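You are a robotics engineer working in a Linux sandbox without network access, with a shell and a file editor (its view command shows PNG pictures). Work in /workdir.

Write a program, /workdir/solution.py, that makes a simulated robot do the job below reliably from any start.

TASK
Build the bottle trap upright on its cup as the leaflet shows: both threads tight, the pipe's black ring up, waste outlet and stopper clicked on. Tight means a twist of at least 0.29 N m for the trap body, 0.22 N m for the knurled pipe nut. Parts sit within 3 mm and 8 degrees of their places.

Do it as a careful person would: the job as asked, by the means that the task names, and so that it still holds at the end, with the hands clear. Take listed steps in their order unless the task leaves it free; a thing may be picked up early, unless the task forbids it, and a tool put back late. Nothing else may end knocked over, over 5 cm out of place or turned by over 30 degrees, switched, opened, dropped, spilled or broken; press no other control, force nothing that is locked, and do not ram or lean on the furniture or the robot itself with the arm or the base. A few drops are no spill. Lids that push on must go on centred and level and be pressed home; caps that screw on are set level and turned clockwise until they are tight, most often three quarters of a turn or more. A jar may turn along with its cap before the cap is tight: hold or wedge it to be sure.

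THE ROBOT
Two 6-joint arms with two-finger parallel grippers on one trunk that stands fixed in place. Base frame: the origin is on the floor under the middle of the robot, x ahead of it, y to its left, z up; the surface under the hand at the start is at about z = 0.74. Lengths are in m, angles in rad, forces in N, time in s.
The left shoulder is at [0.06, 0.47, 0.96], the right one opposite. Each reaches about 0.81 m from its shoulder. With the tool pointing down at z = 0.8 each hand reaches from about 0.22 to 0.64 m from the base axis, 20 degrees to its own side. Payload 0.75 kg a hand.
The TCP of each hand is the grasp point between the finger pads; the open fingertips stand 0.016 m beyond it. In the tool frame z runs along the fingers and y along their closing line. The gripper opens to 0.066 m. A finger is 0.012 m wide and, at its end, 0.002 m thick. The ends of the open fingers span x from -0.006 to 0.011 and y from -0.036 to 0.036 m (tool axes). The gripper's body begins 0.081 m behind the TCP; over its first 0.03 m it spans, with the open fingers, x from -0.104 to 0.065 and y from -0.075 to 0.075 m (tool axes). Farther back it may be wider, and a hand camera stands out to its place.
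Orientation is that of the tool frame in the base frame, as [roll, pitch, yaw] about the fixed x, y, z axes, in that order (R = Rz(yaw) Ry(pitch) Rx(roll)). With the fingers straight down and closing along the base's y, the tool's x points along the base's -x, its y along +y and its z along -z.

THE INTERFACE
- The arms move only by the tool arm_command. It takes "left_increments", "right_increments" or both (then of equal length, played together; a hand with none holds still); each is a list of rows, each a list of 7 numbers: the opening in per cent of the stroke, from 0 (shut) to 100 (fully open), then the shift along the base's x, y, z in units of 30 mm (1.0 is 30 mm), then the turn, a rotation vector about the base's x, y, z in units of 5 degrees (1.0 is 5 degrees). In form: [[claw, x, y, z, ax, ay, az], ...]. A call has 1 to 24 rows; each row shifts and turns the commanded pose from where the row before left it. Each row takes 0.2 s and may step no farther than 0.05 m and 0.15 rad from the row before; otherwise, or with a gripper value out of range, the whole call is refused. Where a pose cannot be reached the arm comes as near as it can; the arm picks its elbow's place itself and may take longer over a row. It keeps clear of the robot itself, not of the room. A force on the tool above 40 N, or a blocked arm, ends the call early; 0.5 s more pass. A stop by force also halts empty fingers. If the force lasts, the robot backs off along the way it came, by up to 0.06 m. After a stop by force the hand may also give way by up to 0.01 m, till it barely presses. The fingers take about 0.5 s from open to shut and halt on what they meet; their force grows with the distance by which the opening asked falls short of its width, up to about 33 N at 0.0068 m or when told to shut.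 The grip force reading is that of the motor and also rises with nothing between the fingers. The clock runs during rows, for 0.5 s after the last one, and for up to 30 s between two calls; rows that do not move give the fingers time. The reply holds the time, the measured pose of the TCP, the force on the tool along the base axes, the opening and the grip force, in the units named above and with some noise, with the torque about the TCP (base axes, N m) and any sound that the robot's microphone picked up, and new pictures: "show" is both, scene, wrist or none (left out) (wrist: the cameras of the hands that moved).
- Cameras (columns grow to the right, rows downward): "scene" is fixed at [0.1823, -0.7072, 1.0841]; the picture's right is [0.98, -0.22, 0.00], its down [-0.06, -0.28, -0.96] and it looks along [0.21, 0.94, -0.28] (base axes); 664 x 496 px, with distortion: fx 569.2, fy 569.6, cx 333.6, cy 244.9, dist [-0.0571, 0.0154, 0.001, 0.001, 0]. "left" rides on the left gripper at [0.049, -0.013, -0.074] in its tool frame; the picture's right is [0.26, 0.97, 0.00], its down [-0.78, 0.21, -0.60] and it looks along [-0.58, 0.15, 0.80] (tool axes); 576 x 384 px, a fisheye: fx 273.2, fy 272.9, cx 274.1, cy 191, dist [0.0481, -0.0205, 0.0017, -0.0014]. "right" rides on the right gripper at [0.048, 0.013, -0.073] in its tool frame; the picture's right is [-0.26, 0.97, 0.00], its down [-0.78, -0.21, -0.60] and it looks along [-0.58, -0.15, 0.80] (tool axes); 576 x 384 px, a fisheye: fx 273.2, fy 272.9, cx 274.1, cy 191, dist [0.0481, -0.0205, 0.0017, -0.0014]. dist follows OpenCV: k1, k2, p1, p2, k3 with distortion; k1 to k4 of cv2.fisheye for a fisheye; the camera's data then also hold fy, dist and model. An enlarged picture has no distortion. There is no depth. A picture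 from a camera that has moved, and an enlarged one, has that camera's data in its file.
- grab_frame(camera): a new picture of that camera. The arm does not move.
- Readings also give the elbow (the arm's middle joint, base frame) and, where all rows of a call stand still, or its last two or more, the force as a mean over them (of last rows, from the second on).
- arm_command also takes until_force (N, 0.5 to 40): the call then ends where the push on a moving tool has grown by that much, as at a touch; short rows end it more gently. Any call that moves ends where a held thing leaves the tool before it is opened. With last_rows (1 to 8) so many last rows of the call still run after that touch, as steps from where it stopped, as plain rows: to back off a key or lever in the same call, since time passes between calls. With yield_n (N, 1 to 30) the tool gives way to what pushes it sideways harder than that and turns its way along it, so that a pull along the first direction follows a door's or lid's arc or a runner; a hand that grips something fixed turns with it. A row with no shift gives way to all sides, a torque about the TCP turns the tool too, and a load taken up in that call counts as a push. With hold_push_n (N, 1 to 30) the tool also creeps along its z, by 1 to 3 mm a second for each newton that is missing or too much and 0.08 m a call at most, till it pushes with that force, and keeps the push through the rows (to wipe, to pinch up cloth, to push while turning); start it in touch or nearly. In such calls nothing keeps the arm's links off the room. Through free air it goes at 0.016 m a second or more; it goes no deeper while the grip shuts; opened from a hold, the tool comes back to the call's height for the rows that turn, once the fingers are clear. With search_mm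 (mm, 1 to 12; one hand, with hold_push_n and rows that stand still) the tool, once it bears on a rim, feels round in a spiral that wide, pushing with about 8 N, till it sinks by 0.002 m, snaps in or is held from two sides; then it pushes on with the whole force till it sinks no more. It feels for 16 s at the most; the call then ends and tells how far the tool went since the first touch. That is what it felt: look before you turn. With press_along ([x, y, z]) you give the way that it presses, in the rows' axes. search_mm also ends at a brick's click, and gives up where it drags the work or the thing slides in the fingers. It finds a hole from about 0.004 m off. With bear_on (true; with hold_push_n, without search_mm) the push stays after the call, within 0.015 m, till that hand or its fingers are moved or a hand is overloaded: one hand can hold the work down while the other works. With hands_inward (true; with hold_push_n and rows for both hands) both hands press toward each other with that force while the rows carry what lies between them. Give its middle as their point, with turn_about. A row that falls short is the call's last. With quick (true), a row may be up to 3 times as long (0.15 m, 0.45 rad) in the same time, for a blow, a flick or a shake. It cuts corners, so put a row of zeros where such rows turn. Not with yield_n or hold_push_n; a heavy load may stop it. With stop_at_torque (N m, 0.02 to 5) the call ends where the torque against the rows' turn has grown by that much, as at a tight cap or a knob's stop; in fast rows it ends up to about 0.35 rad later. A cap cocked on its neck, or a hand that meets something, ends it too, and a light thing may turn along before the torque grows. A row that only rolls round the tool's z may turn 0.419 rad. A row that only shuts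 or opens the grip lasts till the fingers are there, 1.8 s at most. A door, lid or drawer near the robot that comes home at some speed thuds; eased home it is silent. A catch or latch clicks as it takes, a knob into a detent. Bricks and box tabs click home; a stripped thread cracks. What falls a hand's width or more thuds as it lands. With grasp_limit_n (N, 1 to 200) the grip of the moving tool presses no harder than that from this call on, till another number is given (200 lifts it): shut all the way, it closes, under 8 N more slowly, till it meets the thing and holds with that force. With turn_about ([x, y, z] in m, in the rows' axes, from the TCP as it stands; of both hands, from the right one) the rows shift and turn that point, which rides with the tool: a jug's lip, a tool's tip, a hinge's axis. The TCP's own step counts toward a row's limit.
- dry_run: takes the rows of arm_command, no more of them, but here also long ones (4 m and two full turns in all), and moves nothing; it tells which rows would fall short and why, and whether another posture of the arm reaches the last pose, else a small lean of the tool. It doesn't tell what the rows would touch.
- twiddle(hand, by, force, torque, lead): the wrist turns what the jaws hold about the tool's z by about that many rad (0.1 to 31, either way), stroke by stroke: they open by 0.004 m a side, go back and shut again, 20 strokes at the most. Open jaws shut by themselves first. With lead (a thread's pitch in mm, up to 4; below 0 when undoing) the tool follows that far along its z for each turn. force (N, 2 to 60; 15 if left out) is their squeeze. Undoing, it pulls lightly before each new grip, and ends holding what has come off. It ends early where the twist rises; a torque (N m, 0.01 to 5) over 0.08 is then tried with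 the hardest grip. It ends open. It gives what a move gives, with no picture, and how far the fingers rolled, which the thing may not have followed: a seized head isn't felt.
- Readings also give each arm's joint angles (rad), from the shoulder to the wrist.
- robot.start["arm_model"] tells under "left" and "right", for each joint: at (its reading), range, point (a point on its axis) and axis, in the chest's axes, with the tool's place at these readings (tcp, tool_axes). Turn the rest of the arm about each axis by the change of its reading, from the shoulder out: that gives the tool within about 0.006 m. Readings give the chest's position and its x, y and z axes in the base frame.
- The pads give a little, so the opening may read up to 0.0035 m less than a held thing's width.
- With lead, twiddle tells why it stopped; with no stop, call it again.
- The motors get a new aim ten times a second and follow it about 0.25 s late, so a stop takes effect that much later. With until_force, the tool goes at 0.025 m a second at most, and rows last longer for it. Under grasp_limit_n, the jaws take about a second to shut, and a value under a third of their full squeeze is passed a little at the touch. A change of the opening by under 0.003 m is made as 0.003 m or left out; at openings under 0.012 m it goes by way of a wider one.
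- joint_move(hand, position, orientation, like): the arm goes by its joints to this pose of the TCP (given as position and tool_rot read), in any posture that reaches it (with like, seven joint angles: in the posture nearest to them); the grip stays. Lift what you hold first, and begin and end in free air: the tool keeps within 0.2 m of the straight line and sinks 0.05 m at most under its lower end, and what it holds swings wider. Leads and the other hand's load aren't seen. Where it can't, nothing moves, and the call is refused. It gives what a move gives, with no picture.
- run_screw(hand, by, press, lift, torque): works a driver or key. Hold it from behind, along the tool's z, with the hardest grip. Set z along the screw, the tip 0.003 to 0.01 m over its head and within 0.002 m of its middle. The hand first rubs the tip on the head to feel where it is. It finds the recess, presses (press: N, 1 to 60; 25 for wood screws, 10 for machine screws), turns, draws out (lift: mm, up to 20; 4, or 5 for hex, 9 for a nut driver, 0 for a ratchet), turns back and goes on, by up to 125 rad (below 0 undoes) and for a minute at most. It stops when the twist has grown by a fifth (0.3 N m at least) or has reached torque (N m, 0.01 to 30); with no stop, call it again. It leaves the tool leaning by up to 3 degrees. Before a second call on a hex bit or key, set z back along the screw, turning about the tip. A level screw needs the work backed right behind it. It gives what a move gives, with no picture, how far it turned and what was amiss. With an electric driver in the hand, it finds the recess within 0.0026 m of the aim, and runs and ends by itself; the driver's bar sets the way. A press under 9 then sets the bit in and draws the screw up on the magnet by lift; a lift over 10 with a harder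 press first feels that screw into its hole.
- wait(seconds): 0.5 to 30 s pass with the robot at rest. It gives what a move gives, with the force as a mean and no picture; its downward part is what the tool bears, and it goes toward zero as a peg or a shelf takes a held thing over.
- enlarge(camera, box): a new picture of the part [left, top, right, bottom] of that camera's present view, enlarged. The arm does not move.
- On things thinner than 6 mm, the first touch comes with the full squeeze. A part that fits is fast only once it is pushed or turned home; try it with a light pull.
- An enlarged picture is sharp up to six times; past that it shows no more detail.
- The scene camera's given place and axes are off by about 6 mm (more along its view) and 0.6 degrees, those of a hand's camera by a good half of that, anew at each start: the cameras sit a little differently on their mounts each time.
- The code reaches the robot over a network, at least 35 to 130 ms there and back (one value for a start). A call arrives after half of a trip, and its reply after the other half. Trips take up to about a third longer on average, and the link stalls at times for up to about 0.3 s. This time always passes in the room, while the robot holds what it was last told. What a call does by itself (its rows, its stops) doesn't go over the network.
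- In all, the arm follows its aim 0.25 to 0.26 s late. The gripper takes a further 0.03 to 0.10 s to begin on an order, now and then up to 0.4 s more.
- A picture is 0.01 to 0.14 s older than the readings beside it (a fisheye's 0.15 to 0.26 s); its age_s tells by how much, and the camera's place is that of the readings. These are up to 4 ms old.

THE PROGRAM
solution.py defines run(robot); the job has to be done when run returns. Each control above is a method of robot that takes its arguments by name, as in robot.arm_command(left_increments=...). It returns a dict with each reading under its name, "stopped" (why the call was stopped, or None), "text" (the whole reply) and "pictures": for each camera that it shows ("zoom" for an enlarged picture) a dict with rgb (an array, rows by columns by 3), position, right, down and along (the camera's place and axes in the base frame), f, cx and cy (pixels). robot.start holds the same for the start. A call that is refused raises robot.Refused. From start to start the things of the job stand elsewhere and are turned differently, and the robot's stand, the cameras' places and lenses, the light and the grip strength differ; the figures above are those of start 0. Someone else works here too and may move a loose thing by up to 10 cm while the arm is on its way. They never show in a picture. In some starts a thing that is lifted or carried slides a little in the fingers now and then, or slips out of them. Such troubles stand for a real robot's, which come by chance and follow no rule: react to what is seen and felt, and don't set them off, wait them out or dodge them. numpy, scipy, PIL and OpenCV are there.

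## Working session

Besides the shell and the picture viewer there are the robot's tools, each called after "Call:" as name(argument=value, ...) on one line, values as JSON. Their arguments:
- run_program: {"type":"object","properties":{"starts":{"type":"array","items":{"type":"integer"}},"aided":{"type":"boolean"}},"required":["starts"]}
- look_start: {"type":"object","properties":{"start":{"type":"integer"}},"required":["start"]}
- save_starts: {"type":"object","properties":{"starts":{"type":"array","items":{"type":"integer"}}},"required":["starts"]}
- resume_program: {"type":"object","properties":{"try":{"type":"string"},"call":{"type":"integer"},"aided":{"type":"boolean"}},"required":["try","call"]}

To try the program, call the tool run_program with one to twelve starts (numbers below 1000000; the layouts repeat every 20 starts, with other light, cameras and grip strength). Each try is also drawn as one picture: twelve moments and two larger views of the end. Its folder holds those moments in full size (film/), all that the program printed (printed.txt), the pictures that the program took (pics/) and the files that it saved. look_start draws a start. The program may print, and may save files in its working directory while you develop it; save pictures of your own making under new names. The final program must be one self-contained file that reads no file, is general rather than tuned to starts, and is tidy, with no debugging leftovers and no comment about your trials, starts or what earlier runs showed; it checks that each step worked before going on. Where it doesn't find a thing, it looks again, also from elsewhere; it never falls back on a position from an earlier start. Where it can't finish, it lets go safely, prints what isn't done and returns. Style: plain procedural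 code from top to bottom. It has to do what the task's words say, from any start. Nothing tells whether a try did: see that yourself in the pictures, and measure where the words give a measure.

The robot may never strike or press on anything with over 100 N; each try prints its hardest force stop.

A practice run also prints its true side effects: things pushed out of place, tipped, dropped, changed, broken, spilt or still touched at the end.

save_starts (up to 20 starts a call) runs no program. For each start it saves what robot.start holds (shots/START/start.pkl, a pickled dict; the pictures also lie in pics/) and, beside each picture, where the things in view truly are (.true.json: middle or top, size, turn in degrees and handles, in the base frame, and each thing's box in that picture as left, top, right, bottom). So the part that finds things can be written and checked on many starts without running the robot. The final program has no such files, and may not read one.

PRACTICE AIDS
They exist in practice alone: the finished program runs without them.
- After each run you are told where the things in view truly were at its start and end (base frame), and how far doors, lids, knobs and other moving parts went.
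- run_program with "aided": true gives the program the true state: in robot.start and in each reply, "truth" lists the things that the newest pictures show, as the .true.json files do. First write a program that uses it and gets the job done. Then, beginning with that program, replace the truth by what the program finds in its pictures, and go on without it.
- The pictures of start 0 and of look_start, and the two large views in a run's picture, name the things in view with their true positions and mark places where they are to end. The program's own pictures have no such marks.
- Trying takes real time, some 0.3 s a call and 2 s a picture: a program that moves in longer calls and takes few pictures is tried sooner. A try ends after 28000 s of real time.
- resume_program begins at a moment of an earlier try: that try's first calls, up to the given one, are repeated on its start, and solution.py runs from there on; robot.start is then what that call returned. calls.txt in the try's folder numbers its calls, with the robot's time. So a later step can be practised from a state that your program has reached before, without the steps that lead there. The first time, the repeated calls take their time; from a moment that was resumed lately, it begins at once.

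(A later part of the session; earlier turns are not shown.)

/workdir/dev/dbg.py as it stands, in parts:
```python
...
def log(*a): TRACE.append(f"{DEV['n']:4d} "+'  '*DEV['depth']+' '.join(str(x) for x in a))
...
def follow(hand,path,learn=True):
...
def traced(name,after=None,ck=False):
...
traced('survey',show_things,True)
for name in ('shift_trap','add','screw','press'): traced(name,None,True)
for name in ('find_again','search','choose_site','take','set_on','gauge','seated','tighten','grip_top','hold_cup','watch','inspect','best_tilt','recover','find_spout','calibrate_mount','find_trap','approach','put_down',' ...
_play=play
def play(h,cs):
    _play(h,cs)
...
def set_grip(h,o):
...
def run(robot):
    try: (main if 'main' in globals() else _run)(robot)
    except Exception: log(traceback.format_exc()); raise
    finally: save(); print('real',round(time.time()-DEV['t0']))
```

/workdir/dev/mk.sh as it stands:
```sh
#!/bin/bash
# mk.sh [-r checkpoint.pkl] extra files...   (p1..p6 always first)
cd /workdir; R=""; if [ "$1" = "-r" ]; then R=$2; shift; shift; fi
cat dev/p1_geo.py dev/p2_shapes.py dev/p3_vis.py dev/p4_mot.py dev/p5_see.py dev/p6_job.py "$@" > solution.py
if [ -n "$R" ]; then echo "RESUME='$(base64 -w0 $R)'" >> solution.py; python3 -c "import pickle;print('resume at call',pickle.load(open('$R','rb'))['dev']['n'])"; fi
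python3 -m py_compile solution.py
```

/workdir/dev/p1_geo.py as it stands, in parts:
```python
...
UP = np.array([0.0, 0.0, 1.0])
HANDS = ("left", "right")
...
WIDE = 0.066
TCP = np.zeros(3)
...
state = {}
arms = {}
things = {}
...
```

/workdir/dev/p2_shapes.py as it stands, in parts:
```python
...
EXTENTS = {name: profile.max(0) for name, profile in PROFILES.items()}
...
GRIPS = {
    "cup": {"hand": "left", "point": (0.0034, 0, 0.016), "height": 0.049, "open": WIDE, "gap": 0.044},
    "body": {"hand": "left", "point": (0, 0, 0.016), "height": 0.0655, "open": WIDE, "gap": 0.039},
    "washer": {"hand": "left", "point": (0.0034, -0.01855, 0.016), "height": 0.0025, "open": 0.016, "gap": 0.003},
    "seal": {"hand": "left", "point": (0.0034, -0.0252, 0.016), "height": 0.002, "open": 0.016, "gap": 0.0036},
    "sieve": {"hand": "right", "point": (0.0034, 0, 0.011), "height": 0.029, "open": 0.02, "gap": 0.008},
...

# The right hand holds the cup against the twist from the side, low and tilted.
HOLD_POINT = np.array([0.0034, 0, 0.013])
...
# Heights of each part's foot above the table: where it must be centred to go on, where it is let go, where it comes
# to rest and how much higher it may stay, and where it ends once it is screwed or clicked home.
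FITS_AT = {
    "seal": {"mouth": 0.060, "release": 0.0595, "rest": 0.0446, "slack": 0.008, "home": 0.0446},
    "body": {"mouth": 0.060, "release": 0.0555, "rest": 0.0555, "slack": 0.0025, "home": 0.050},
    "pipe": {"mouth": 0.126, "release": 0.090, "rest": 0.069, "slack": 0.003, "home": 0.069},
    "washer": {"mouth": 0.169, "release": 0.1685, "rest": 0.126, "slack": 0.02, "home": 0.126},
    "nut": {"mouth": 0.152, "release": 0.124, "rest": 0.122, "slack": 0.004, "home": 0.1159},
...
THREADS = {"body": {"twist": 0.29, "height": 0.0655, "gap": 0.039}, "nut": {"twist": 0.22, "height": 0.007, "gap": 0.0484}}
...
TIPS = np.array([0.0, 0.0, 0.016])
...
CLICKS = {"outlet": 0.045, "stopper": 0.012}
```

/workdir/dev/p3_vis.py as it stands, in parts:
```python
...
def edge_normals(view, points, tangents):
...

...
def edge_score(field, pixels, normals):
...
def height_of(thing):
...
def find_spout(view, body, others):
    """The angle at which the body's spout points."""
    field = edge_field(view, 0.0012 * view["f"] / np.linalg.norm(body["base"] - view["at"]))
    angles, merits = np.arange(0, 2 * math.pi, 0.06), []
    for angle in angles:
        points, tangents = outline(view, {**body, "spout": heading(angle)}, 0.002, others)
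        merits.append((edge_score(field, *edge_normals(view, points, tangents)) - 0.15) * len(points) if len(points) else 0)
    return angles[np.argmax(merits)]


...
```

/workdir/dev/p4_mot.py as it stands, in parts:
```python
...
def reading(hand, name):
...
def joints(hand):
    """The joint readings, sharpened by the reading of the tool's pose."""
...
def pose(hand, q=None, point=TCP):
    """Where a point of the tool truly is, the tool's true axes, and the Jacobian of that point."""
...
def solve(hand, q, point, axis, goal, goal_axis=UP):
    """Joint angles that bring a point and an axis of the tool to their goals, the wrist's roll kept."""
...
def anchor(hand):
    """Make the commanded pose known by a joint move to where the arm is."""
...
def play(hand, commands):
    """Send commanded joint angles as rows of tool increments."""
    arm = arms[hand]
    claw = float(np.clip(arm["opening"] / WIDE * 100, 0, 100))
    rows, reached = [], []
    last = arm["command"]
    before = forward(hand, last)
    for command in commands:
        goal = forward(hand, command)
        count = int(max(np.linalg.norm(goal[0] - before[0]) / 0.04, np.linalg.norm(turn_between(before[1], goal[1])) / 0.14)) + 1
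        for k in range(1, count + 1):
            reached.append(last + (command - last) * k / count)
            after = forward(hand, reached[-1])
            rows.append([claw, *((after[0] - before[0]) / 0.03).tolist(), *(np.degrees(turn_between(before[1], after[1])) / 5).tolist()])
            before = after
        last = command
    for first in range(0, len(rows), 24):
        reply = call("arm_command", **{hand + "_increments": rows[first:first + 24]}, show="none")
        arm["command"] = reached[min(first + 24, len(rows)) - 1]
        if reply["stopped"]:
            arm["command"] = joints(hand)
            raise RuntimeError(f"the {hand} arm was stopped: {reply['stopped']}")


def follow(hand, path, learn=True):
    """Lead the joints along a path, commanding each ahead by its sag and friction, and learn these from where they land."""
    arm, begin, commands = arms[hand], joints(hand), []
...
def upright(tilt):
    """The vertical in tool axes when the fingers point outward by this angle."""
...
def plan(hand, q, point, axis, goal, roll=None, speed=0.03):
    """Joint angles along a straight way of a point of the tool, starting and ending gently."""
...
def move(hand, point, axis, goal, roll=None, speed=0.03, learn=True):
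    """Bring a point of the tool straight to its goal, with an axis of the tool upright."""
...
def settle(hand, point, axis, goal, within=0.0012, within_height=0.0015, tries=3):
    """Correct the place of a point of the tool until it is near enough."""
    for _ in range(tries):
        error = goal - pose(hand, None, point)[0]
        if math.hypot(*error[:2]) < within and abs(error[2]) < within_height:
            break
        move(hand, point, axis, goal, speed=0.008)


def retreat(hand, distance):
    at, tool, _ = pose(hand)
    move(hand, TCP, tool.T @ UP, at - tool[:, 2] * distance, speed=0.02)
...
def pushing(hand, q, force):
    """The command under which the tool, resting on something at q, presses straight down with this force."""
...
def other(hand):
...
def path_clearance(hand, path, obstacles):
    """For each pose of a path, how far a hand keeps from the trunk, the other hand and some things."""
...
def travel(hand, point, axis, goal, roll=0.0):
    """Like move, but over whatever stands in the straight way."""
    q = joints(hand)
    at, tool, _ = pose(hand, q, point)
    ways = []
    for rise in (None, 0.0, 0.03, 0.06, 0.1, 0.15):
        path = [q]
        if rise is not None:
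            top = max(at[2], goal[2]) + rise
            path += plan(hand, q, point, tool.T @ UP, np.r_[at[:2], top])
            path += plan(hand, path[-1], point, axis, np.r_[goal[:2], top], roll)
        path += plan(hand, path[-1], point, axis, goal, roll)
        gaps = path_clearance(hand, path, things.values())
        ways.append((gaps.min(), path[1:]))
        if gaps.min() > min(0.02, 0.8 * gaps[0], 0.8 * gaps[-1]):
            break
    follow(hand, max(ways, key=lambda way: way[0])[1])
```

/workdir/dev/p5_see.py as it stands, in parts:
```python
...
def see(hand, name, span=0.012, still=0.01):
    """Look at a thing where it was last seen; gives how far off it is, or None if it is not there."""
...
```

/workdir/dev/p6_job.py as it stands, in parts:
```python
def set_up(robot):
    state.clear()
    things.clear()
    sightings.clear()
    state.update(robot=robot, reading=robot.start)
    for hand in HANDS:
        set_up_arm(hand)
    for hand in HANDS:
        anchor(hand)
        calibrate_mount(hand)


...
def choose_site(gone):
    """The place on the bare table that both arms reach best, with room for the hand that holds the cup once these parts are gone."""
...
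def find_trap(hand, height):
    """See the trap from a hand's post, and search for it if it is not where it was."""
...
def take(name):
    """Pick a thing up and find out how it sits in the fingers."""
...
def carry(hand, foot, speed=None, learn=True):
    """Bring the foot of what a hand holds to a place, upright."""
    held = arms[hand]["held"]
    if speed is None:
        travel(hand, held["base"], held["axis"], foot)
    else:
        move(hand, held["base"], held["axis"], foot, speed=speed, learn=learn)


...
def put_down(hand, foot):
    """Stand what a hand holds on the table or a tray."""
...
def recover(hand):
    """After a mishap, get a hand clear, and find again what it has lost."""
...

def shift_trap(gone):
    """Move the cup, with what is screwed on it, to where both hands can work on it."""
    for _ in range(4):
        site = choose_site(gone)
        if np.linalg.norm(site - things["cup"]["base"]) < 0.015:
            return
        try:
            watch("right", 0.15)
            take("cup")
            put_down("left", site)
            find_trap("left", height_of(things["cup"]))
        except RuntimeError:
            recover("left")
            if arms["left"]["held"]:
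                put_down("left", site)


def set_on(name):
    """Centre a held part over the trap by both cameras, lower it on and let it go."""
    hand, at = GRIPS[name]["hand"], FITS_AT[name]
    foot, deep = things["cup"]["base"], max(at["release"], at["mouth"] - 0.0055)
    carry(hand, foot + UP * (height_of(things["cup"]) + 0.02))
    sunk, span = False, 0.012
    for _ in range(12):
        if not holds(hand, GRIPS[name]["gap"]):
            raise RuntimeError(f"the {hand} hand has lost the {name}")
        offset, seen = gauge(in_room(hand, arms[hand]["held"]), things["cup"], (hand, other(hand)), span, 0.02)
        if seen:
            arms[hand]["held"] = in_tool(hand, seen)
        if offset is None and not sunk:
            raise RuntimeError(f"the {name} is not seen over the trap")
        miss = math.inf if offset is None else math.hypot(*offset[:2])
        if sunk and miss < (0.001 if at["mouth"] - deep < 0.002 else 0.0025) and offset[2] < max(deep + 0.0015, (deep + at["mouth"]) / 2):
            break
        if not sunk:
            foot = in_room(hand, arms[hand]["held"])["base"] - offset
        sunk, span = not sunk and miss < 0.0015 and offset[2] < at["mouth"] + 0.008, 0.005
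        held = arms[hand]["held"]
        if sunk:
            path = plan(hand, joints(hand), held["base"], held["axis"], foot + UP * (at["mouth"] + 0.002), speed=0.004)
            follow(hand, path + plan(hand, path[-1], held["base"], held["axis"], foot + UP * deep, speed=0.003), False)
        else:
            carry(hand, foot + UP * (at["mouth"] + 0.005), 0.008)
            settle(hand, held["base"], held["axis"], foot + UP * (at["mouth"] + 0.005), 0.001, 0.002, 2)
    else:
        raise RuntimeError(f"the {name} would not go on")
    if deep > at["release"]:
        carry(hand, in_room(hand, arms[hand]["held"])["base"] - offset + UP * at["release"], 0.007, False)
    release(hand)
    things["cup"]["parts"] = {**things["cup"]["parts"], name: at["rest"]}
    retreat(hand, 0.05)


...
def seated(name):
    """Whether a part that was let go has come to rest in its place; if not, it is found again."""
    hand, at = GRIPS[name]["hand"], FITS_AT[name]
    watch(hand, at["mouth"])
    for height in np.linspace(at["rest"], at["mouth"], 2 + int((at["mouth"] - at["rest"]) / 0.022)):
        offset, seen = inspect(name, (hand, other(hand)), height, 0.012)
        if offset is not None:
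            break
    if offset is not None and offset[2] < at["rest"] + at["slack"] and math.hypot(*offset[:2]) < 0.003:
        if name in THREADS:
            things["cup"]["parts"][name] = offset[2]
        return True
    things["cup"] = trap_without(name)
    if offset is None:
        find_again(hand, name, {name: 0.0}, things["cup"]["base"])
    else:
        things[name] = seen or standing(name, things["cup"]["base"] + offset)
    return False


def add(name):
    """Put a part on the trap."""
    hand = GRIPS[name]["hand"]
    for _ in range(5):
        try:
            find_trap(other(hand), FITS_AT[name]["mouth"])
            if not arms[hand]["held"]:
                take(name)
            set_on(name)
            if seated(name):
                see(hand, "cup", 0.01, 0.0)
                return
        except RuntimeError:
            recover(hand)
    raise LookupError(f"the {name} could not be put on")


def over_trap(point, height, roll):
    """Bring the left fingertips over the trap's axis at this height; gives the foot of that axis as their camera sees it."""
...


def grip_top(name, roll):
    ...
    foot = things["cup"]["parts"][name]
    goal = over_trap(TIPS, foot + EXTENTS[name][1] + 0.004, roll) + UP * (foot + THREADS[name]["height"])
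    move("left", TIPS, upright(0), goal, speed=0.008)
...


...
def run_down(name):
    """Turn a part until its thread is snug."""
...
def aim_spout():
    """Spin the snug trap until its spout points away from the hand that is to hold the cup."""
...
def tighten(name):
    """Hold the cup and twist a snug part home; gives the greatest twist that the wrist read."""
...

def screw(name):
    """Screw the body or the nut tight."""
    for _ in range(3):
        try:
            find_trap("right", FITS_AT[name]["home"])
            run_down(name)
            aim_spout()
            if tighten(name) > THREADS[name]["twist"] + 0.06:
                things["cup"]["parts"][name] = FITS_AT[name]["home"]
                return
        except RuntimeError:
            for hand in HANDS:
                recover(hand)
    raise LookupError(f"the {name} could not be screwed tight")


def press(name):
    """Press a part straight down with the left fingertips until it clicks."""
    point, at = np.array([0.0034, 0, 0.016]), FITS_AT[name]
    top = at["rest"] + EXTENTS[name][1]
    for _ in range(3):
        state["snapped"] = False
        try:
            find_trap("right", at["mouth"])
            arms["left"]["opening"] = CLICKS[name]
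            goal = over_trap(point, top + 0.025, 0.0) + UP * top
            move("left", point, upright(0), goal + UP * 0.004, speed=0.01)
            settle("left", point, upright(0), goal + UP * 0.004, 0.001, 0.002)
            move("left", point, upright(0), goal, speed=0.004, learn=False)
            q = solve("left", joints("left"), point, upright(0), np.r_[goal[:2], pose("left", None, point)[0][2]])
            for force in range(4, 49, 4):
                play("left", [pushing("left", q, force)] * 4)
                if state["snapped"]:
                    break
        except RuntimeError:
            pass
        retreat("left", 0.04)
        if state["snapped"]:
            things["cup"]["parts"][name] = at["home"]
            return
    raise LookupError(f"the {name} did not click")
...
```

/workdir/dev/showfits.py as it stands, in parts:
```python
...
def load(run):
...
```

```bash
cd /workdir; awk '$1<=82' runs/028_start13/trace.txt | grep -E "left ->|grip |> |TEXT|STOP|offsets" | grep -v "search\|right ->" | cut -c1-180 | head -70
```

```text
   1 > calibrate_mount(left) t=0.8 real=1
   3 > calibrate_mount(right) t=2.0 real=2
   4 > survey() t=2.0 real=4
   5   left -> [ 291.7  373.6 1021.5] rows 12 err [1.6 0.9 1.5] q [ 23. -20. 118.  -0.  82.   0.] F [3.0, -1.9, 0.4]
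  14   left -> [ 218.7  278.2 1020.3] rows 7 err [-0.6  0.7  0.3] q [ 50. -30. 127.  -3.  70.  -0.] F [2.8, -2.6, 2.0]
  37   left -> [ 375.6  223.7 1017.8] rows 10 err [-0.5 -1.1 -2.2] q [ 38.  -4. 104.  -3.  63.  -4.] F [-3.9, 2.5, -1.1]
  42    offsets left [-0.7  0.  -0.   3.  -2.7  3.5] [-0.1  0.2 -0.3]
  42    offsets right [-1.8 -0.3  0.   3.   0.5 -0.2] [ 0.1 -0.2 -0. ]
  42 > shift_trap(()) t=43.7 real=90
  42   > choose_site(()) t=43.7 real=90
  42   > watch(right, 0.1500) t=43.7 real=90
  43   > take(cup) t=49.4 real=92
  43     > approach(cup, {}, [   -0.     0. -1000.]) t=49.4 real=92
  44       left -> [517.8 123.9 916.8] rows 11 err [ 0.5 -2.1  2.4] q [38. 52. 34. -3. 96. -3.] F [1.1, -0.9, 1.1]
  46       left -> [515.2 125.3 841.1] rows 5 err [-2.5 -0.1 -3.2] q [38. 54. 46. -3. 83. -4.] F [0.6, -0.5, 2.0]
  48       left -> [517.5 126.1 804.3] rows 7 err [-0.1  0.5 -0.6] q [38. 56. 48. -3. 79. -4.] F [0.1, 0.1, 2.0]
  49     grip 0.0 left tcp=[517.4 126.4 803.9] lag=[ 1. 22.  6. -2. -2.  1.] F=[7.5, -5.0, 3.0] M=[0.2, 0.15, 0.0] gap=0.0436 grip=32.9
  51     left -> [515.  128.2 822.8] rows 4 err [-1.7  2.1 -5.8] q [37. 55. 47. -3. 81. -4.] F [0.6, 0.5, -3.5]
  52   > put_down(left, [336.  76. 740.]) t=61.9 real=109
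  53     left -> [351.8  86.5 828.2] rows 11 err [14.5 12.8 -0.5] q [53. 35. 84. -3. 64. -2.] F [9.1, -3.4, -3.7]
  55     left -> [349.4  81.6 810.8] rows 6 err [12.1  7.8  2. ] q [54. 37. 84. -3. 62. -0.] F [3.1, 6.3, 4.0]
  56     TEXT ['left hand out of reach, approached as far as the arm can: row 1 (row 1: the arm would meet the other arm; short by 0.01 m and 0.052 rad)']
  56     left -> [349.3  81.5 810.6] rows 8 err [11.9  7.7  8.3] q [54. 37. 84. -3. 62. -0.] F [2.5, 5.8, 3.4]
  57     grip 0.066 left tcp=[349.7  83.5 812. ] lag=[-23.  18.   6.   5.  15. -28.] F=[2.4, -0.3, -3.2] M=[-0.08, 0.25, 0.2] gap=0.0656 grip=0.1
  58     left -> [347.6  81.2 870.8] rows 5 err [-2.4 -1.7  8.8] q [54. 32. 80. -3. 71. -3.] F [-0.9, -1.2, -4.2]
  58   > find_trap(left, 0.0600) t=71.8 real=119
  58     > watch(left, 0.0600) t=71.8 real=119
  59       left -> [275.9 189.4 858.9] rows 15 err [ 6.  -0.9  8.9] q [ 53.  -0. 141.   3.  11. -12.] F [0.3, -0.9, 2.0]
  60   > choose_site(()) t=75.7 real=123
  60   > watch(right, 0.1500) t=75.7 real=123
  61   > take(cup) t=78.8 real=125
  61     > approach(cup, {}, [   -0.     0. -1000.]) t=78.8 real=125
  62       left -> [344.   76.7 899.4] rows 10 err [ -9.9  -4.  -14.4] q [55. 31. 76. -4. 77. -5.] F [-3.3, 5.2, 0.9]
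  64       left -> [349.6  78.8 845.6] rows 4 err [-2.9 -0.5  1. ] q [54. 34. 82. -3. 67. -4.] F [-0.2, -1.8, 2.0]
  66       left -> [353.2  81.4 804.3] rows 8 err [ 0.4  1.6 -0.6] q [53. 38. 83. -3. 62. -4.] F [0.5, 0.1, 1.7]
  67       left -> [350.   76.4 805.8] rows 2 err [-2.8 -3.4  0.9] q [54. 38. 83. -3. 61. -4.] F [3.3, -5.1, -1.6]
  68       left -> [354.   79.6 805.6] rows 2 err [ 1.2 -0.2  0.7] q [54. 38. 83. -3. 61. -5.] F [0.4, -0.5, 1.5]
  69       left -> [354.3  80.1 804.9] rows 2 err [1.5 0.3 0. ] q [54. 38. 83. -3. 61. -5.] F [0.2, 0.1, 1.9]
  70     grip 0.0 left tcp=[353.9  79.9 804.8] lag=[-14.   4.   1.   7.  19. -46.] F=[-1.2, 0.2, -0.4] M=[-0.04, -0.04, 0.0] gap=0.0436 grip=32.9
  72     left -> [351.1  79.3 826.3] rows 4 err [-2.   0.3 -3. ] q [54. 36. 82. -3. 65. -6.] F [0.6, -0.5, -3.2]
  73   > put_down(left, [336.  76. 740.]) t=94.7 real=142
  74     left -> [337.8  71.5 829. ] rows 2 err [-0.3 -1.1 -0.5] q [56. 35. 83. -3. 64. -5.] F [3.9, -5.2, -2.7]
  76     left -> [337.4  72.  809.7] rows 4 err [-0.6 -0.5  0.3] q [56. 37. 84. -3. 62. -5.] F [0.6, -1.0, 1.4]
  77     left -> [337.4  72.3 804.7] rows 4 err [-0.6 -0.2  1.8] q [56. 38. 84. -3. 61. -5.] F [-0.5, 0.2, 8.3]
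  78     grip 0.066 left tcp=[337.6  72.2 804.4] lag=[-13.   7.   1.   5.  17. -37.] F=[2.6, -2.0, -0.8] M=[-0.02, 0.0, 0.0] gap=0.0656 grip=0.0
  79     left -> [337.7  71.9 855. ] rows 5 err [ 0.3 -0.4  0.6] q [56. 33. 82. -3. 68. -5.] F [0.1, -1.7, -3.0]
  79   > find_trap(left, 0.0600) t=103.2 real=151
  79     > watch(left, 0.0600) t=103.2 real=151
  80       left -> [264.4 183.  857.4] rows 10 err [3.4 0.9 7.4] q [ 55.  -0. 141.   5.  10. -13.] F [1.6, -4.4, -2.2]
  81   > choose_site(()) t=106.0 real=154
  81 > add(seal) t=106.0 real=154
  81   > find_trap(right, 0.0600) t=106.0 real=154
  81     > watch(right, 0.0600) t=106.0 real=154
```

```bash
cd /workdir; python3 - <<'E'
import pickle
d=pickle.load(open('runs/028_start13/log.pkl','rb'))
for l in d['log']:
    if l['n'] in (43,53,56):
        r=l['r']; print(l['n'],{k:v for k,v in r.items() if k not in ('truth',) and 'chest' not in k})
E
grep -h "TEXT" runs/028_start*/trace.txt | cut -c1-200 | sort | uniq -c | head; ls runs/028_start13/film | head -20
```

```text
43 {'stopped': None, 't': 49.4, 'left_position': [0.3752, 0.2371, 1.0175], 'left_tool_rot': [3.075, 0.284, 2.394], 'left_force': [-2.0, 0.4, -0.3], 'left_moment': [0.04, 0.03, 0.0], 'left_finger_gap': 0.066, 'left_grasp_force': 0.1, 'left_joint angles': [0.656, -0.065, 0.0, 1.819, -0.045, 1.1, -0.066], 'left_elbow': [0.0919, 0.4459, 1.263], 'right_position': [0.4043, 0.0017, 0.912], 'right_tool_rot': [-3.087, 0.548, -2.149], 'right_force': [0.3, 0.4, 1.8], 'right_moment': [-0.13, 0.04, 0.04], 'right_finger_gap': 0.066, 'right_grasp_force': 0.1, 'right_joint angles': [0.951, 0.517, 0.0, 1.426, -0.052, 0.649, 0.005], 'right_elbow': [0.176, -0.3071, 1.1911], "right joints allow a turn about the tool's z of": [2.967, -2.967]}
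53 {'stopped': None, 't': 65.2, 'left_position': [0.3497, 0.0962, 0.8279], 'left_tool_rot': [3.096, -0.051, 2.152], 'left_force': [9.1, -3.4, -3.7], 'left_moment': [0.01, 0.51, 0.3], 'left_finger_gap': 0.0436, 'left_grasp_force': 33.2, 'left_joint angles': [0.932, 0.607, 0.0, 1.47, -0.054, 1.114, -0.035], 'left_elbow': [0.191, 0.2931, 1.1718], 'right_position': [0.3951, 0.0068, 0.9082], 'right_tool_rot': [-3.082, 0.541, -2.117], 'right_force': [-4.4, -1.1, 1.4], 'right_moment': [0.1, -0.11, 0.12], 'right_finger_gap': 0.066, 'right_grasp_force': 0.1, 'right_joint angles': [0.969, 0.52, 0.0, 1.431, -0.051, 0.648, -0.009], 'right_elbow': [0.1741, -0.3039, 1.191], "left joints allow a turn about the tool's z of": [2.967, -3.142]}
56 {'stopped': None, 't': 68.4, 'left_position': [0.3471, 0.0912, 0.8102], 'left_tool_rot': [3.094, -0.049, 2.174], 'left_force': [2.5, 5.8, 3.4], 'left_moment': [-0.62, 0.47, 0.36], 'left_finger_gap': 0.0436, 'left_grasp_force': 33.5, 'left_joint angles': [0.942, 0.644, 0.0, 1.468, -0.054, 1.079, 0.0], 'left_elbow': [0.194, 0.286, 1.164], 'left hand out of reach, approached as far as the arm can': 'row 1 (row 1: the arm would meet the other arm; short by 0.01 m and 0.052 rad)', 'right_position': [0.3916, 0.0055, 0.9021], 'right_tool_rot': [-3.075, 0.523, -2.1], 'right_force': [-4.3, -3.1, -2.7], 'right_moment': [0.03, -0.25, 0.22], 'right_finger_gap': 0.066, 'right_grasp_force': 0.0, 'right_joint angles': [0.972, 0.527, 0.0, 1.436, -0.051, 0.654, -0.021], 'right_elbow': [0.1738, -0.3031, 1.1888], "left joints allow a turn about the tool's z of": [2.967, -2.967]}
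      1   56     TEXT ['left hand out of reach, approached as far as the arm can: row 1 (row 1: the arm would meet the other arm; short by 0.01 m and 0.052 rad)']
00_0s.png
01_16s.png
02_41s.png
03_62s.png
04_87s.png
05_106s.png
06_134s.png
07_159s.png
08_200s.png
09_236s.png
10_294s.png
11_336s.png
```

```bash
cd /workdir; python3 - <<'E'
import re
def sub(f,a,b,n=1):
    s=open(f).read(); assert s.count(a)>=1,(f,a); assert n==0 or s.count(a)==n,(f,a,s.count(a)); open(f,'w').write(s.replace(a,b))
sub('dev/p3_vis.py','merits.append((edge_score(field, *edge_normals(view, points, tangents)) - 0.15) * len(points) if len(points) else 0)','merits.append((edge_score(field, *edge_normals(view, points[None], tangents))[0] - 0.15) * len(points) if len(points) else 0)')
sub('dev/p4_mot.py','''            raise RuntimeError(f"the {hand} arm was stopped: {reply['stopped']}")
''','''            raise RuntimeError(f"the {hand} arm was stopped: {reply['stopped']}")
        if "out of reach" in reply["text"]:
            anchor(hand)
            raise RuntimeError(f"the {hand} arm cannot reach its goal")
''')
sub('dev/p4_mot.py','''        move(hand, point, axis, goal, speed=0.008)

''','''        move(hand, point, axis, goal, speed=0.008)
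        if np.linalg.norm(goal - pose(hand, None, point)[0]) > max(0.005, 0.7 * np.linalg.norm(error)):
            raise RuntimeError(f"the {hand} hand is blocked")

''')
sub('dev/p4_mot.py','''    """Like move, but over whatever stands in the straight way."""
''','''    """Like move, but over whatever stands in the straight way; an idle hand that is in the way makes room."""
''')
sub('dev/p4_mot.py','''    follow(hand, max(ways, key=lambda way: way[0])[1])
''','''    path = max(ways, key=lambda way: way[0])[1]
    if path_clearance(hand, path, []).min() < 0.015 and reading(other(hand), "grasp_force") < 5 and not is_parked(other(hand)):
        retreat(other(hand), 0.08)
        follow(other(hand), plan(other(hand), joints(other(hand)), TCP, upright(0.2), PARKING[other(hand)], 0.0))
    follow(hand, path)


def is_parked(hand):
    return np.linalg.norm(pose(hand)[0] - PARKING[hand]) < 0.02


def park(hand):
    arms[hand]["opening"] = WIDE
    if not is_parked(hand):
        travel(hand, TCP, upright(0.2), PARKING[hand])
''')
sub('dev/p2_shapes.py','''# The right hand holds the cup''','''PARKING = {"left": np.array([0.3, 0.3, 1.02]), "right": np.array([0.3, -0.24, 1.02])}

# The right hand holds the cup''')
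sub('dev/p2_shapes.py','''}

PARKING''','''}
PARKING''')
s=open('dev/p6_job.py').read()
a=s.index('def shift_trap'); b=s.index('def set_on')
s=s[:a]+'''def shift_trap(gone):
    """Move the cup, with what is screwed on it, to where both hands can work on it."""
    if not arms["left"]["held"]:
        state["site"] = choose_site(gone)
        if np.linalg.norm(state["site"] - things["cup"]["base"]) < 0.015:
            return True
        park("right")
        take("cup")
    put_down("left", state["site"])
    find_trap("left", height_of(things["cup"]))
    return np.linalg.norm(state["site"] - things["cup"]["base"]) < 0.015


'''+s[b:]
a=s.index('def add('); b=s.index('def over_trap')
s=s[:a]+'''def add(name):
    """Put a part on the trap."""
    hand = GRIPS[name]["hand"]
    find_trap(other(hand), FITS_AT[name]["mouth"])
    if not arms[hand]["held"]:
        take(name)
    set_on(name)
    return seated(name)


'''+s[b:]
s=s.replace('''            things["cup"]["parts"][name] = offset[2]
        return True
''','''            things["cup"]["parts"][name] = offset[2]
        see(hand, "cup", 0.01, 0.0)
        return True
''')
a=s.index('def screw(')
s=s[:a]+'''def screw(name):
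    """Screw the body or the nut tight."""
    find_trap("right", FITS_AT[name]["home"])
    run_down(name)
    aim_spout()
    if tighten(name) < THREADS[name]["twist"] + 0.06:
        return False
    things["cup"]["parts"][name] = FITS_AT[name]["home"]
    return True


def press(name):
    """Press a part straight down with the left fingertips until it clicks."""
    point, at = np.array([0.0034, 0, 0.016]), FITS_AT[name]
    top = at["rest"] + EXTENTS[name][1]
    if not state["snapped"]:
        find_trap("right", at["mouth"])
        arms["left"]["opening"] = CLICKS[name]
        goal = over_trap(point, top + 0.025, 0.0) + UP * top
        move("left", point, upright(0), goal + UP * 0.004, speed=0.01)
        settle("left", point, upright(0), goal + UP * 0.004, 0.001, 0.002)
        move("left", point, upright(0), goal, speed=0.004, learn=False)
        q = solve("left", joints("left"), point, upright(0), np.r_[goal[:2], pose("left", None, point)[0][2]])
        for force in range(4, 49, 4):
            play("left", [pushing("left", q, force)] * 4)
            if state["snapped"]:
                break
        retreat("left", 0.04)
    if state["snapped"]:
        things["cup"]["parts"][name] = at["home"]
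    return state["snapped"]


def achieve(action, *arguments):
    """Try a step until it is seen to have worked, getting the hands clear after a mishap."""
    mishap = None
    for _ in range(6):
        try:
            for hand in HANDS if mishap else ():
                recover(hand)
            mishap = None
            if action(*arguments):
                return
        except RuntimeError as trouble:
            mishap = trouble
    raise LookupError(mishap or "it did not work")


def clear_hands():
    """Put back what a hand still holds, and take both hands away."""
    for hand in HANDS:
        try:
            if arms[hand]["held"]:
                put_down(hand, arms[hand]["origin"])
            elif reading(hand, "grasp_force") > 5:
                set_grip(hand, WIDE)
                retreat(hand, 0.06)
            park(hand)
        except RuntimeError as trouble:
            print(f"Not clear: {trouble}.")


def run(robot):
    set_up(robot)
    steps = [
        ("find the parts", survey), ("stand the cup between the arms", shift_trap, ()), ("put on the seal", add, "seal"),
        ("put on the body", add, "body"), ("screw the body tight", screw, "body"), ("bring the trap into reach", shift_trap, ("pipe", "nut")),
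        ("put in the pipe", add, "pipe"), ("put on the washer", add, "washer"), ("put on the nut", add, "nut"), ("screw the nut tight", screw, "nut"),
        ("put on the outlet", add, "outlet"), ("click the outlet home", press, "outlet"), ("put in the sieve", add, "sieve"),
        ("put on the stopper", add, "stopper"), ("click the stopper home", press, "stopper"),
    ]
    while steps:
        try:
            achieve(*steps[0][1:])
        except (LookupError, robot.Refused) as trouble:
            print(f"Stopped because {trouble}. Not done: {', '.join(step[0] for step in steps)}.")
            break
        steps.pop(0)
    else:
        print("The bottle trap is built.")
    clear_hands()
'''
s=s.replace('''    foot, deep = things["cup"]["base"], max(at["release"], at["mouth"] - 0.0055)
    carry(hand, foot + UP * (height_of(things["cup"]) + 0.02))
    sunk, span = False, 0.012
''','''    foot, span, sunk = things["cup"]["base"], 0.012, False
    state["snapped"] = False
    carry(hand, foot + UP * (height_of(things["cup"]) + 0.02))
''')
s=s.replace('''        miss = math.inf if offset is None else math.hypot(*offset[:2])
        if sunk and miss < (0.001 if at["mouth"] - deep < 0.002 else 0.0025) and offset[2] < max(deep + 0.0015, (deep + at["mouth"]) / 2):
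            break
''','''        miss, held = math.inf if offset is None else math.hypot(*offset[:2]), arms[hand]["held"]
        if at["release"] is None:
            deep = at["mouth"] + 0.0018 - (TIPS - held["base"]) @ held["axis"]
            if sunk and miss < 0.0013 and -0.001 < offset[2] - deep < 0.0015:
                break
        else:
            deep = max(at["release"], at["mouth"] - 0.0055)
            if sunk and miss < 0.0025 and offset[2] < (deep + at["mouth"]) / 2:
                break
''')
s=s.replace('''        held = arms[hand]["held"]
        if sunk:
            path = plan(hand, joints(hand), held["base"], held["axis"], foot + UP * (at["mouth"] + 0.002), speed=0.004)''','''        if sunk:
            path = plan(hand, joints(hand), held["base"], held["axis"], foot + UP * (max(deep, at["mouth"]) + 0.002), speed=0.004)''')
s=s.replace('''    if deep > at["release"]:''','''    if at["release"] and deep > at["release"]:''')
s=s.replace("foot + EXTENTS[name][1] + 0.004, roll)","foot + EXTENTS[name][1] + 0.008, roll)")
open('dev/p6_job.py','w').write(s)
sub('dev/p2_shapes.py','"release": 0.0595','"release": None')
sub('dev/p2_shapes.py','"release": 0.1685','"release": None')
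sub('dev/p2_shapes.py','''and where it ends once it is screwed or clicked home.''','''and where it ends once it is screwed or clicked home. The rings are let go
# with the fingertips just over the mouth.''')
sub('dev/p5_see.py','''        for hand in HANDS
    ]''','''        for hand in HANDS
    ]
    return True''')
sub('dev/dbg.py','''    except Exception: log(traceback.format_exc()); raise
''','''    except Exception as e: log(traceback.format_exc()); print('CRASH',repr(e)[:100])
''')
sub('dev/dbg.py',"for name in ('shift_trap','add','screw','press'): traced(name,None,True)","for name in ('shift_trap','add','screw','press'): traced(name,None,True)\ntraced('park')")
E
dev/mk.sh dev/dbg.py
```

```text
(no output)
```

Call:
run_program(starts=[0,1,5,13], aided=true)

```text
start 0: the program ran to its end; ended at 434 s after 294 calls; force stops 0; side effects: none; picture: runs/029_start0/film.png
truly, at the start (base frame, m): trap cup middle [0.449, 0.11, 0.77], turned -66.0 degrees; cup seal middle [0.343, 0.283, 0.755], turned -103.0 degrees; inlet pipe middle [0.486, -0.089, 0.795], turned -78.0 degrees; pipe washer middle [0.409, 0.35, 0.756], turned -103.0 degrees; hair sieve middle [0.403, -0.108, 0.762], turned -78.0 degrees; trap body middle [0.51, 0.297, 0.783], turned -103.0 degrees; knurled pipe nut middle [0.32, -0.126, 0.755], turned -78.0 degrees; waste outlet middle [0.46, -0.182, 0.765], turned -78.0 degrees; mushroom stopper middle [0.368, -0.203, 0.755], turned -78.0 degrees; brown waste tray middle [0.407, -0.148, 0.745], turned -78.0 degrees; brown trap tray middle [0.434, 0.303, 0.746], turned -103.0 degrees; bottle trap leaflet middle [0.741, 0.095, 0.873], turned -85.0 degrees
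truly, at the end (base frame, m): trap cup middle [0.325, 0.079, 0.77], turned 138.0 degrees; cup seal middle [0.324, 0.079, 0.788], turned 91.0 degrees; inlet pipe middle [0.325, 0.08, 0.859], turned -44.0 degrees; pipe washer middle [0.409, 0.35, 0.756], turned -103.0 degrees; hair sieve middle [0.403, -0.108, 0.762], turned -78.0 degrees; trap body middle [0.327, 0.094, 0.828], turned 79.0 degrees; knurled pipe nut middle [0.32, -0.126, 0.755], turned -78.0 degrees; waste outlet middle [0.46, -0.182, 0.765], turned -78.0 degrees; mushroom stopper middle [0.368, -0.203, 0.755], turned -78.0 degrees; brown trap tray middle [0.434, 0.303, 0.746], turned -103.0 degrees; brown waste tray middle [0.407, -0.148, 0.745], turned -78.0 degrees
Stopped because the pipe is not to be found. Not done: put in the pipe, put on the washer, put on the nut, screw the nut tight, put on the outlet, click the outlet home, put in the sieve, put on the stopper, click the stopper home.
real 758

start 1: the program ran to its end; ended at 612 s after 396 calls; force stops 0; side effects: none; picture: runs/029_start1/film.png
truly, at the start (base frame, m): trap cup middle [0.39, 0.247, 0.77], turned -69.0 degrees; cup seal middle [0.297, 0.415, 0.755], turned -95.0 degrees; inlet pipe middle [0.453, 0.041, 0.795], turned -95.0 degrees; pipe washer middle [0.354, 0.491, 0.756], turned -95.0 degrees; hair sieve middle [0.368, 0.048, 0.762], turned -95.0 degrees; trap body middle [0.461, 0.452, 0.783], turned -95.0 degrees; knurled pipe nut middle [0.284, 0.056, 0.755], turned -95.0 degrees; waste outlet middle [0.401, -0.04, 0.765], turned -95.0 degrees; mushroom stopper middle [0.306, -0.031, 0.755], turned -95.0 degrees; brown waste tray middle [0.36, 0.009, 0.745], turned -95.0 degrees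; brown trap tray middle [0.385, 0.448, 0.746], turned -95.0 degrees; bottle trap leaflet middle [0.681, 0.163, 0.873], turned -91.0 degrees
truly, at the end (base frame, m): trap cup middle [0.319, 0.152, 0.77], turned 129.0 degrees; cup seal middle [0.319, 0.151, 0.788], turned 76.0 degrees; inlet pipe middle [0.319, 0.152, 0.859], turned -80.0 degrees; pipe washer middle [0.354, 0.491, 0.756], turned -95.0 degrees; hair sieve middle [0.368, 0.048, 0.762], turned -95.0 degrees; trap body middle [0.324, 0.165, 0.828], turned 70.0 degrees; knurled pipe nut middle [0.284, 0.056, 0.755], turned -95.0 degrees; waste outlet middle [0.401, -0.04, 0.765], turned -95.0 degrees; mushroom stopper middle [0.306, -0.031, 0.755], turned -95.0 degrees; brown trap tray middle [0.385, 0.448, 0.746], turned -95.0 degrees; brown waste tray middle [0.36, 0.009, 0.745], turned -95.0 degrees; bottle trap leaflet middle [0.681, 0.163, 0.873], turned -91.0 degrees
Stopped because the pipe could not be gripped. Not done: put in the pipe, put on the washer, put on the nut, screw the nut tight, put on the outlet, click the outlet home, put in the sieve, put on the stopper, click the stopper home.
real 984

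start 5: the program ran to its end; ended at 921 s after 576 calls; force stops 0; side effects: none; picture: runs/029_start5/film.png
truly, at the start (base frame, m): trap cup middle [0.413, 0.019, 0.77], turned -123.0 degrees; cup seal middle [0.282, 0.209, 0.755], turned -88.0 degrees; inlet pipe middle [0.456, -0.145, 0.795], turned -87.0 degrees; pipe washer middle [0.329, 0.291, 0.756], turned -88.0 degrees; hair sieve middle [0.371, -0.148, 0.762], turned -87.0 degrees; trap body middle [0.44, 0.265, 0.783], turned -88.0 degrees; knurled pipe nut middle [0.287, -0.152, 0.755], turned -87.0 degrees; waste outlet middle [0.415, -0.232, 0.765], turned -87.0 degrees; mushroom stopper middle [0.32, -0.236, 0.755], turned -87.0 degrees; brown trap tray middle [0.365, 0.252, 0.746], turned -88.0 degrees; brown waste tray middle [0.368, -0.189, 0.745], turned -87.0 degrees; bottle trap leaflet middle [0.648, -0.014, 0.873], turned -92.0 degrees
truly, at the end (base frame, m): trap cup middle [0.316, 0.076, 0.77], turned 38.0 degrees; cup seal middle [0.315, 0.075, 0.787], turned 73.0 degrees; inlet pipe middle [0.316, 0.076, 0.859], turned -103.0 degrees; pipe washer middle [0.315, 0.076, 0.869], turned -152.0 degrees; trap body middle [0.325, 0.086, 0.828], turned 47.0 degrees; knurled pipe nut middle [0.316, 0.076, 0.866], turned -117.0 degrees; waste outlet middle [0.316, 0.076, 0.915], turned -59.0 degrees; mushroom stopper middle [0.316, 0.076, 0.948], turned -66.0 degrees; brown waste tray middle [0.368, -0.189, 0.745], turned -87.0 degrees; brown trap tray middle [0.365, 0.252, 0.746], turned -88.0 degrees
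The bottle trap is built.
real 1614

start 13: the program ran to its end; ended at 200 s after 144 calls; force stops 0; side effects: none; picture: runs/029_start13/film.png
truly, at the start (base frame, m): trap cup middle [0.506, 0.132, 0.77], turned -73.0 degrees; cup seal middle [0.411, 0.3, 0.755], turned -85.0 degrees; inlet pipe middle [0.538, -0.046, 0.795], turned -80.0 degrees; pipe washer middle [0.455, 0.384, 0.756], turned -85.0 degrees; hair sieve middle [0.454, -0.06, 0.762], turned -80.0 degrees; trap body middle [0.567, 0.363, 0.783], turned -85.0 degrees; knurled pipe nut middle [0.37, -0.075, 0.755], turned -80.0 degrees; waste outlet middle [0.508, -0.137, 0.765], turned -80.0 degrees; mushroom stopper middle [0.415, -0.154, 0.755], turned -80.0 degrees; brown waste tray middle [0.456, -0.101, 0.745], turned -80.0 degrees; brown trap tray middle [0.493, 0.347, 0.746], turned -85.0 degrees
truly, at the end (base frame, m): trap cup middle [0.316, 0.068, 0.77], turned -93.0 degrees; cup seal middle [0.315, 0.067, 0.788], turned -119.0 degrees; inlet pipe middle [0.538, -0.046, 0.795], turned -80.0 degrees; pipe washer middle [0.455, 0.384, 0.756], turned -85.0 degrees; hair sieve middle [0.454, -0.06, 0.762], turned -80.0 degrees; trap body middle [0.392, 0.135, 0.776], turned 23.0 degrees; knurled pipe nut middle [0.37, -0.075, 0.755], turned -80.0 degrees; waste outlet middle [0.508, -0.137, 0.765], turned -80.0 degrees; mushroom stopper middle [0.415, -0.154, 0.755], turned -80.0 degrees; brown trap tray middle [0.493, 0.347, 0.746], turned -85.0 degrees; brown waste tray middle [0.456, -0.101, 0.745], turned -80.0 degrees
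Stopped because the body is not to be found. Not done: put on the body, screw the body tight, bring the trap into reach, put in the pipe, put on the washer, put on the nut, screw the nut tight, put on the outlet, click the outlet home, put in the sieve, put on the stopper, click the stopper home.
real 349
```

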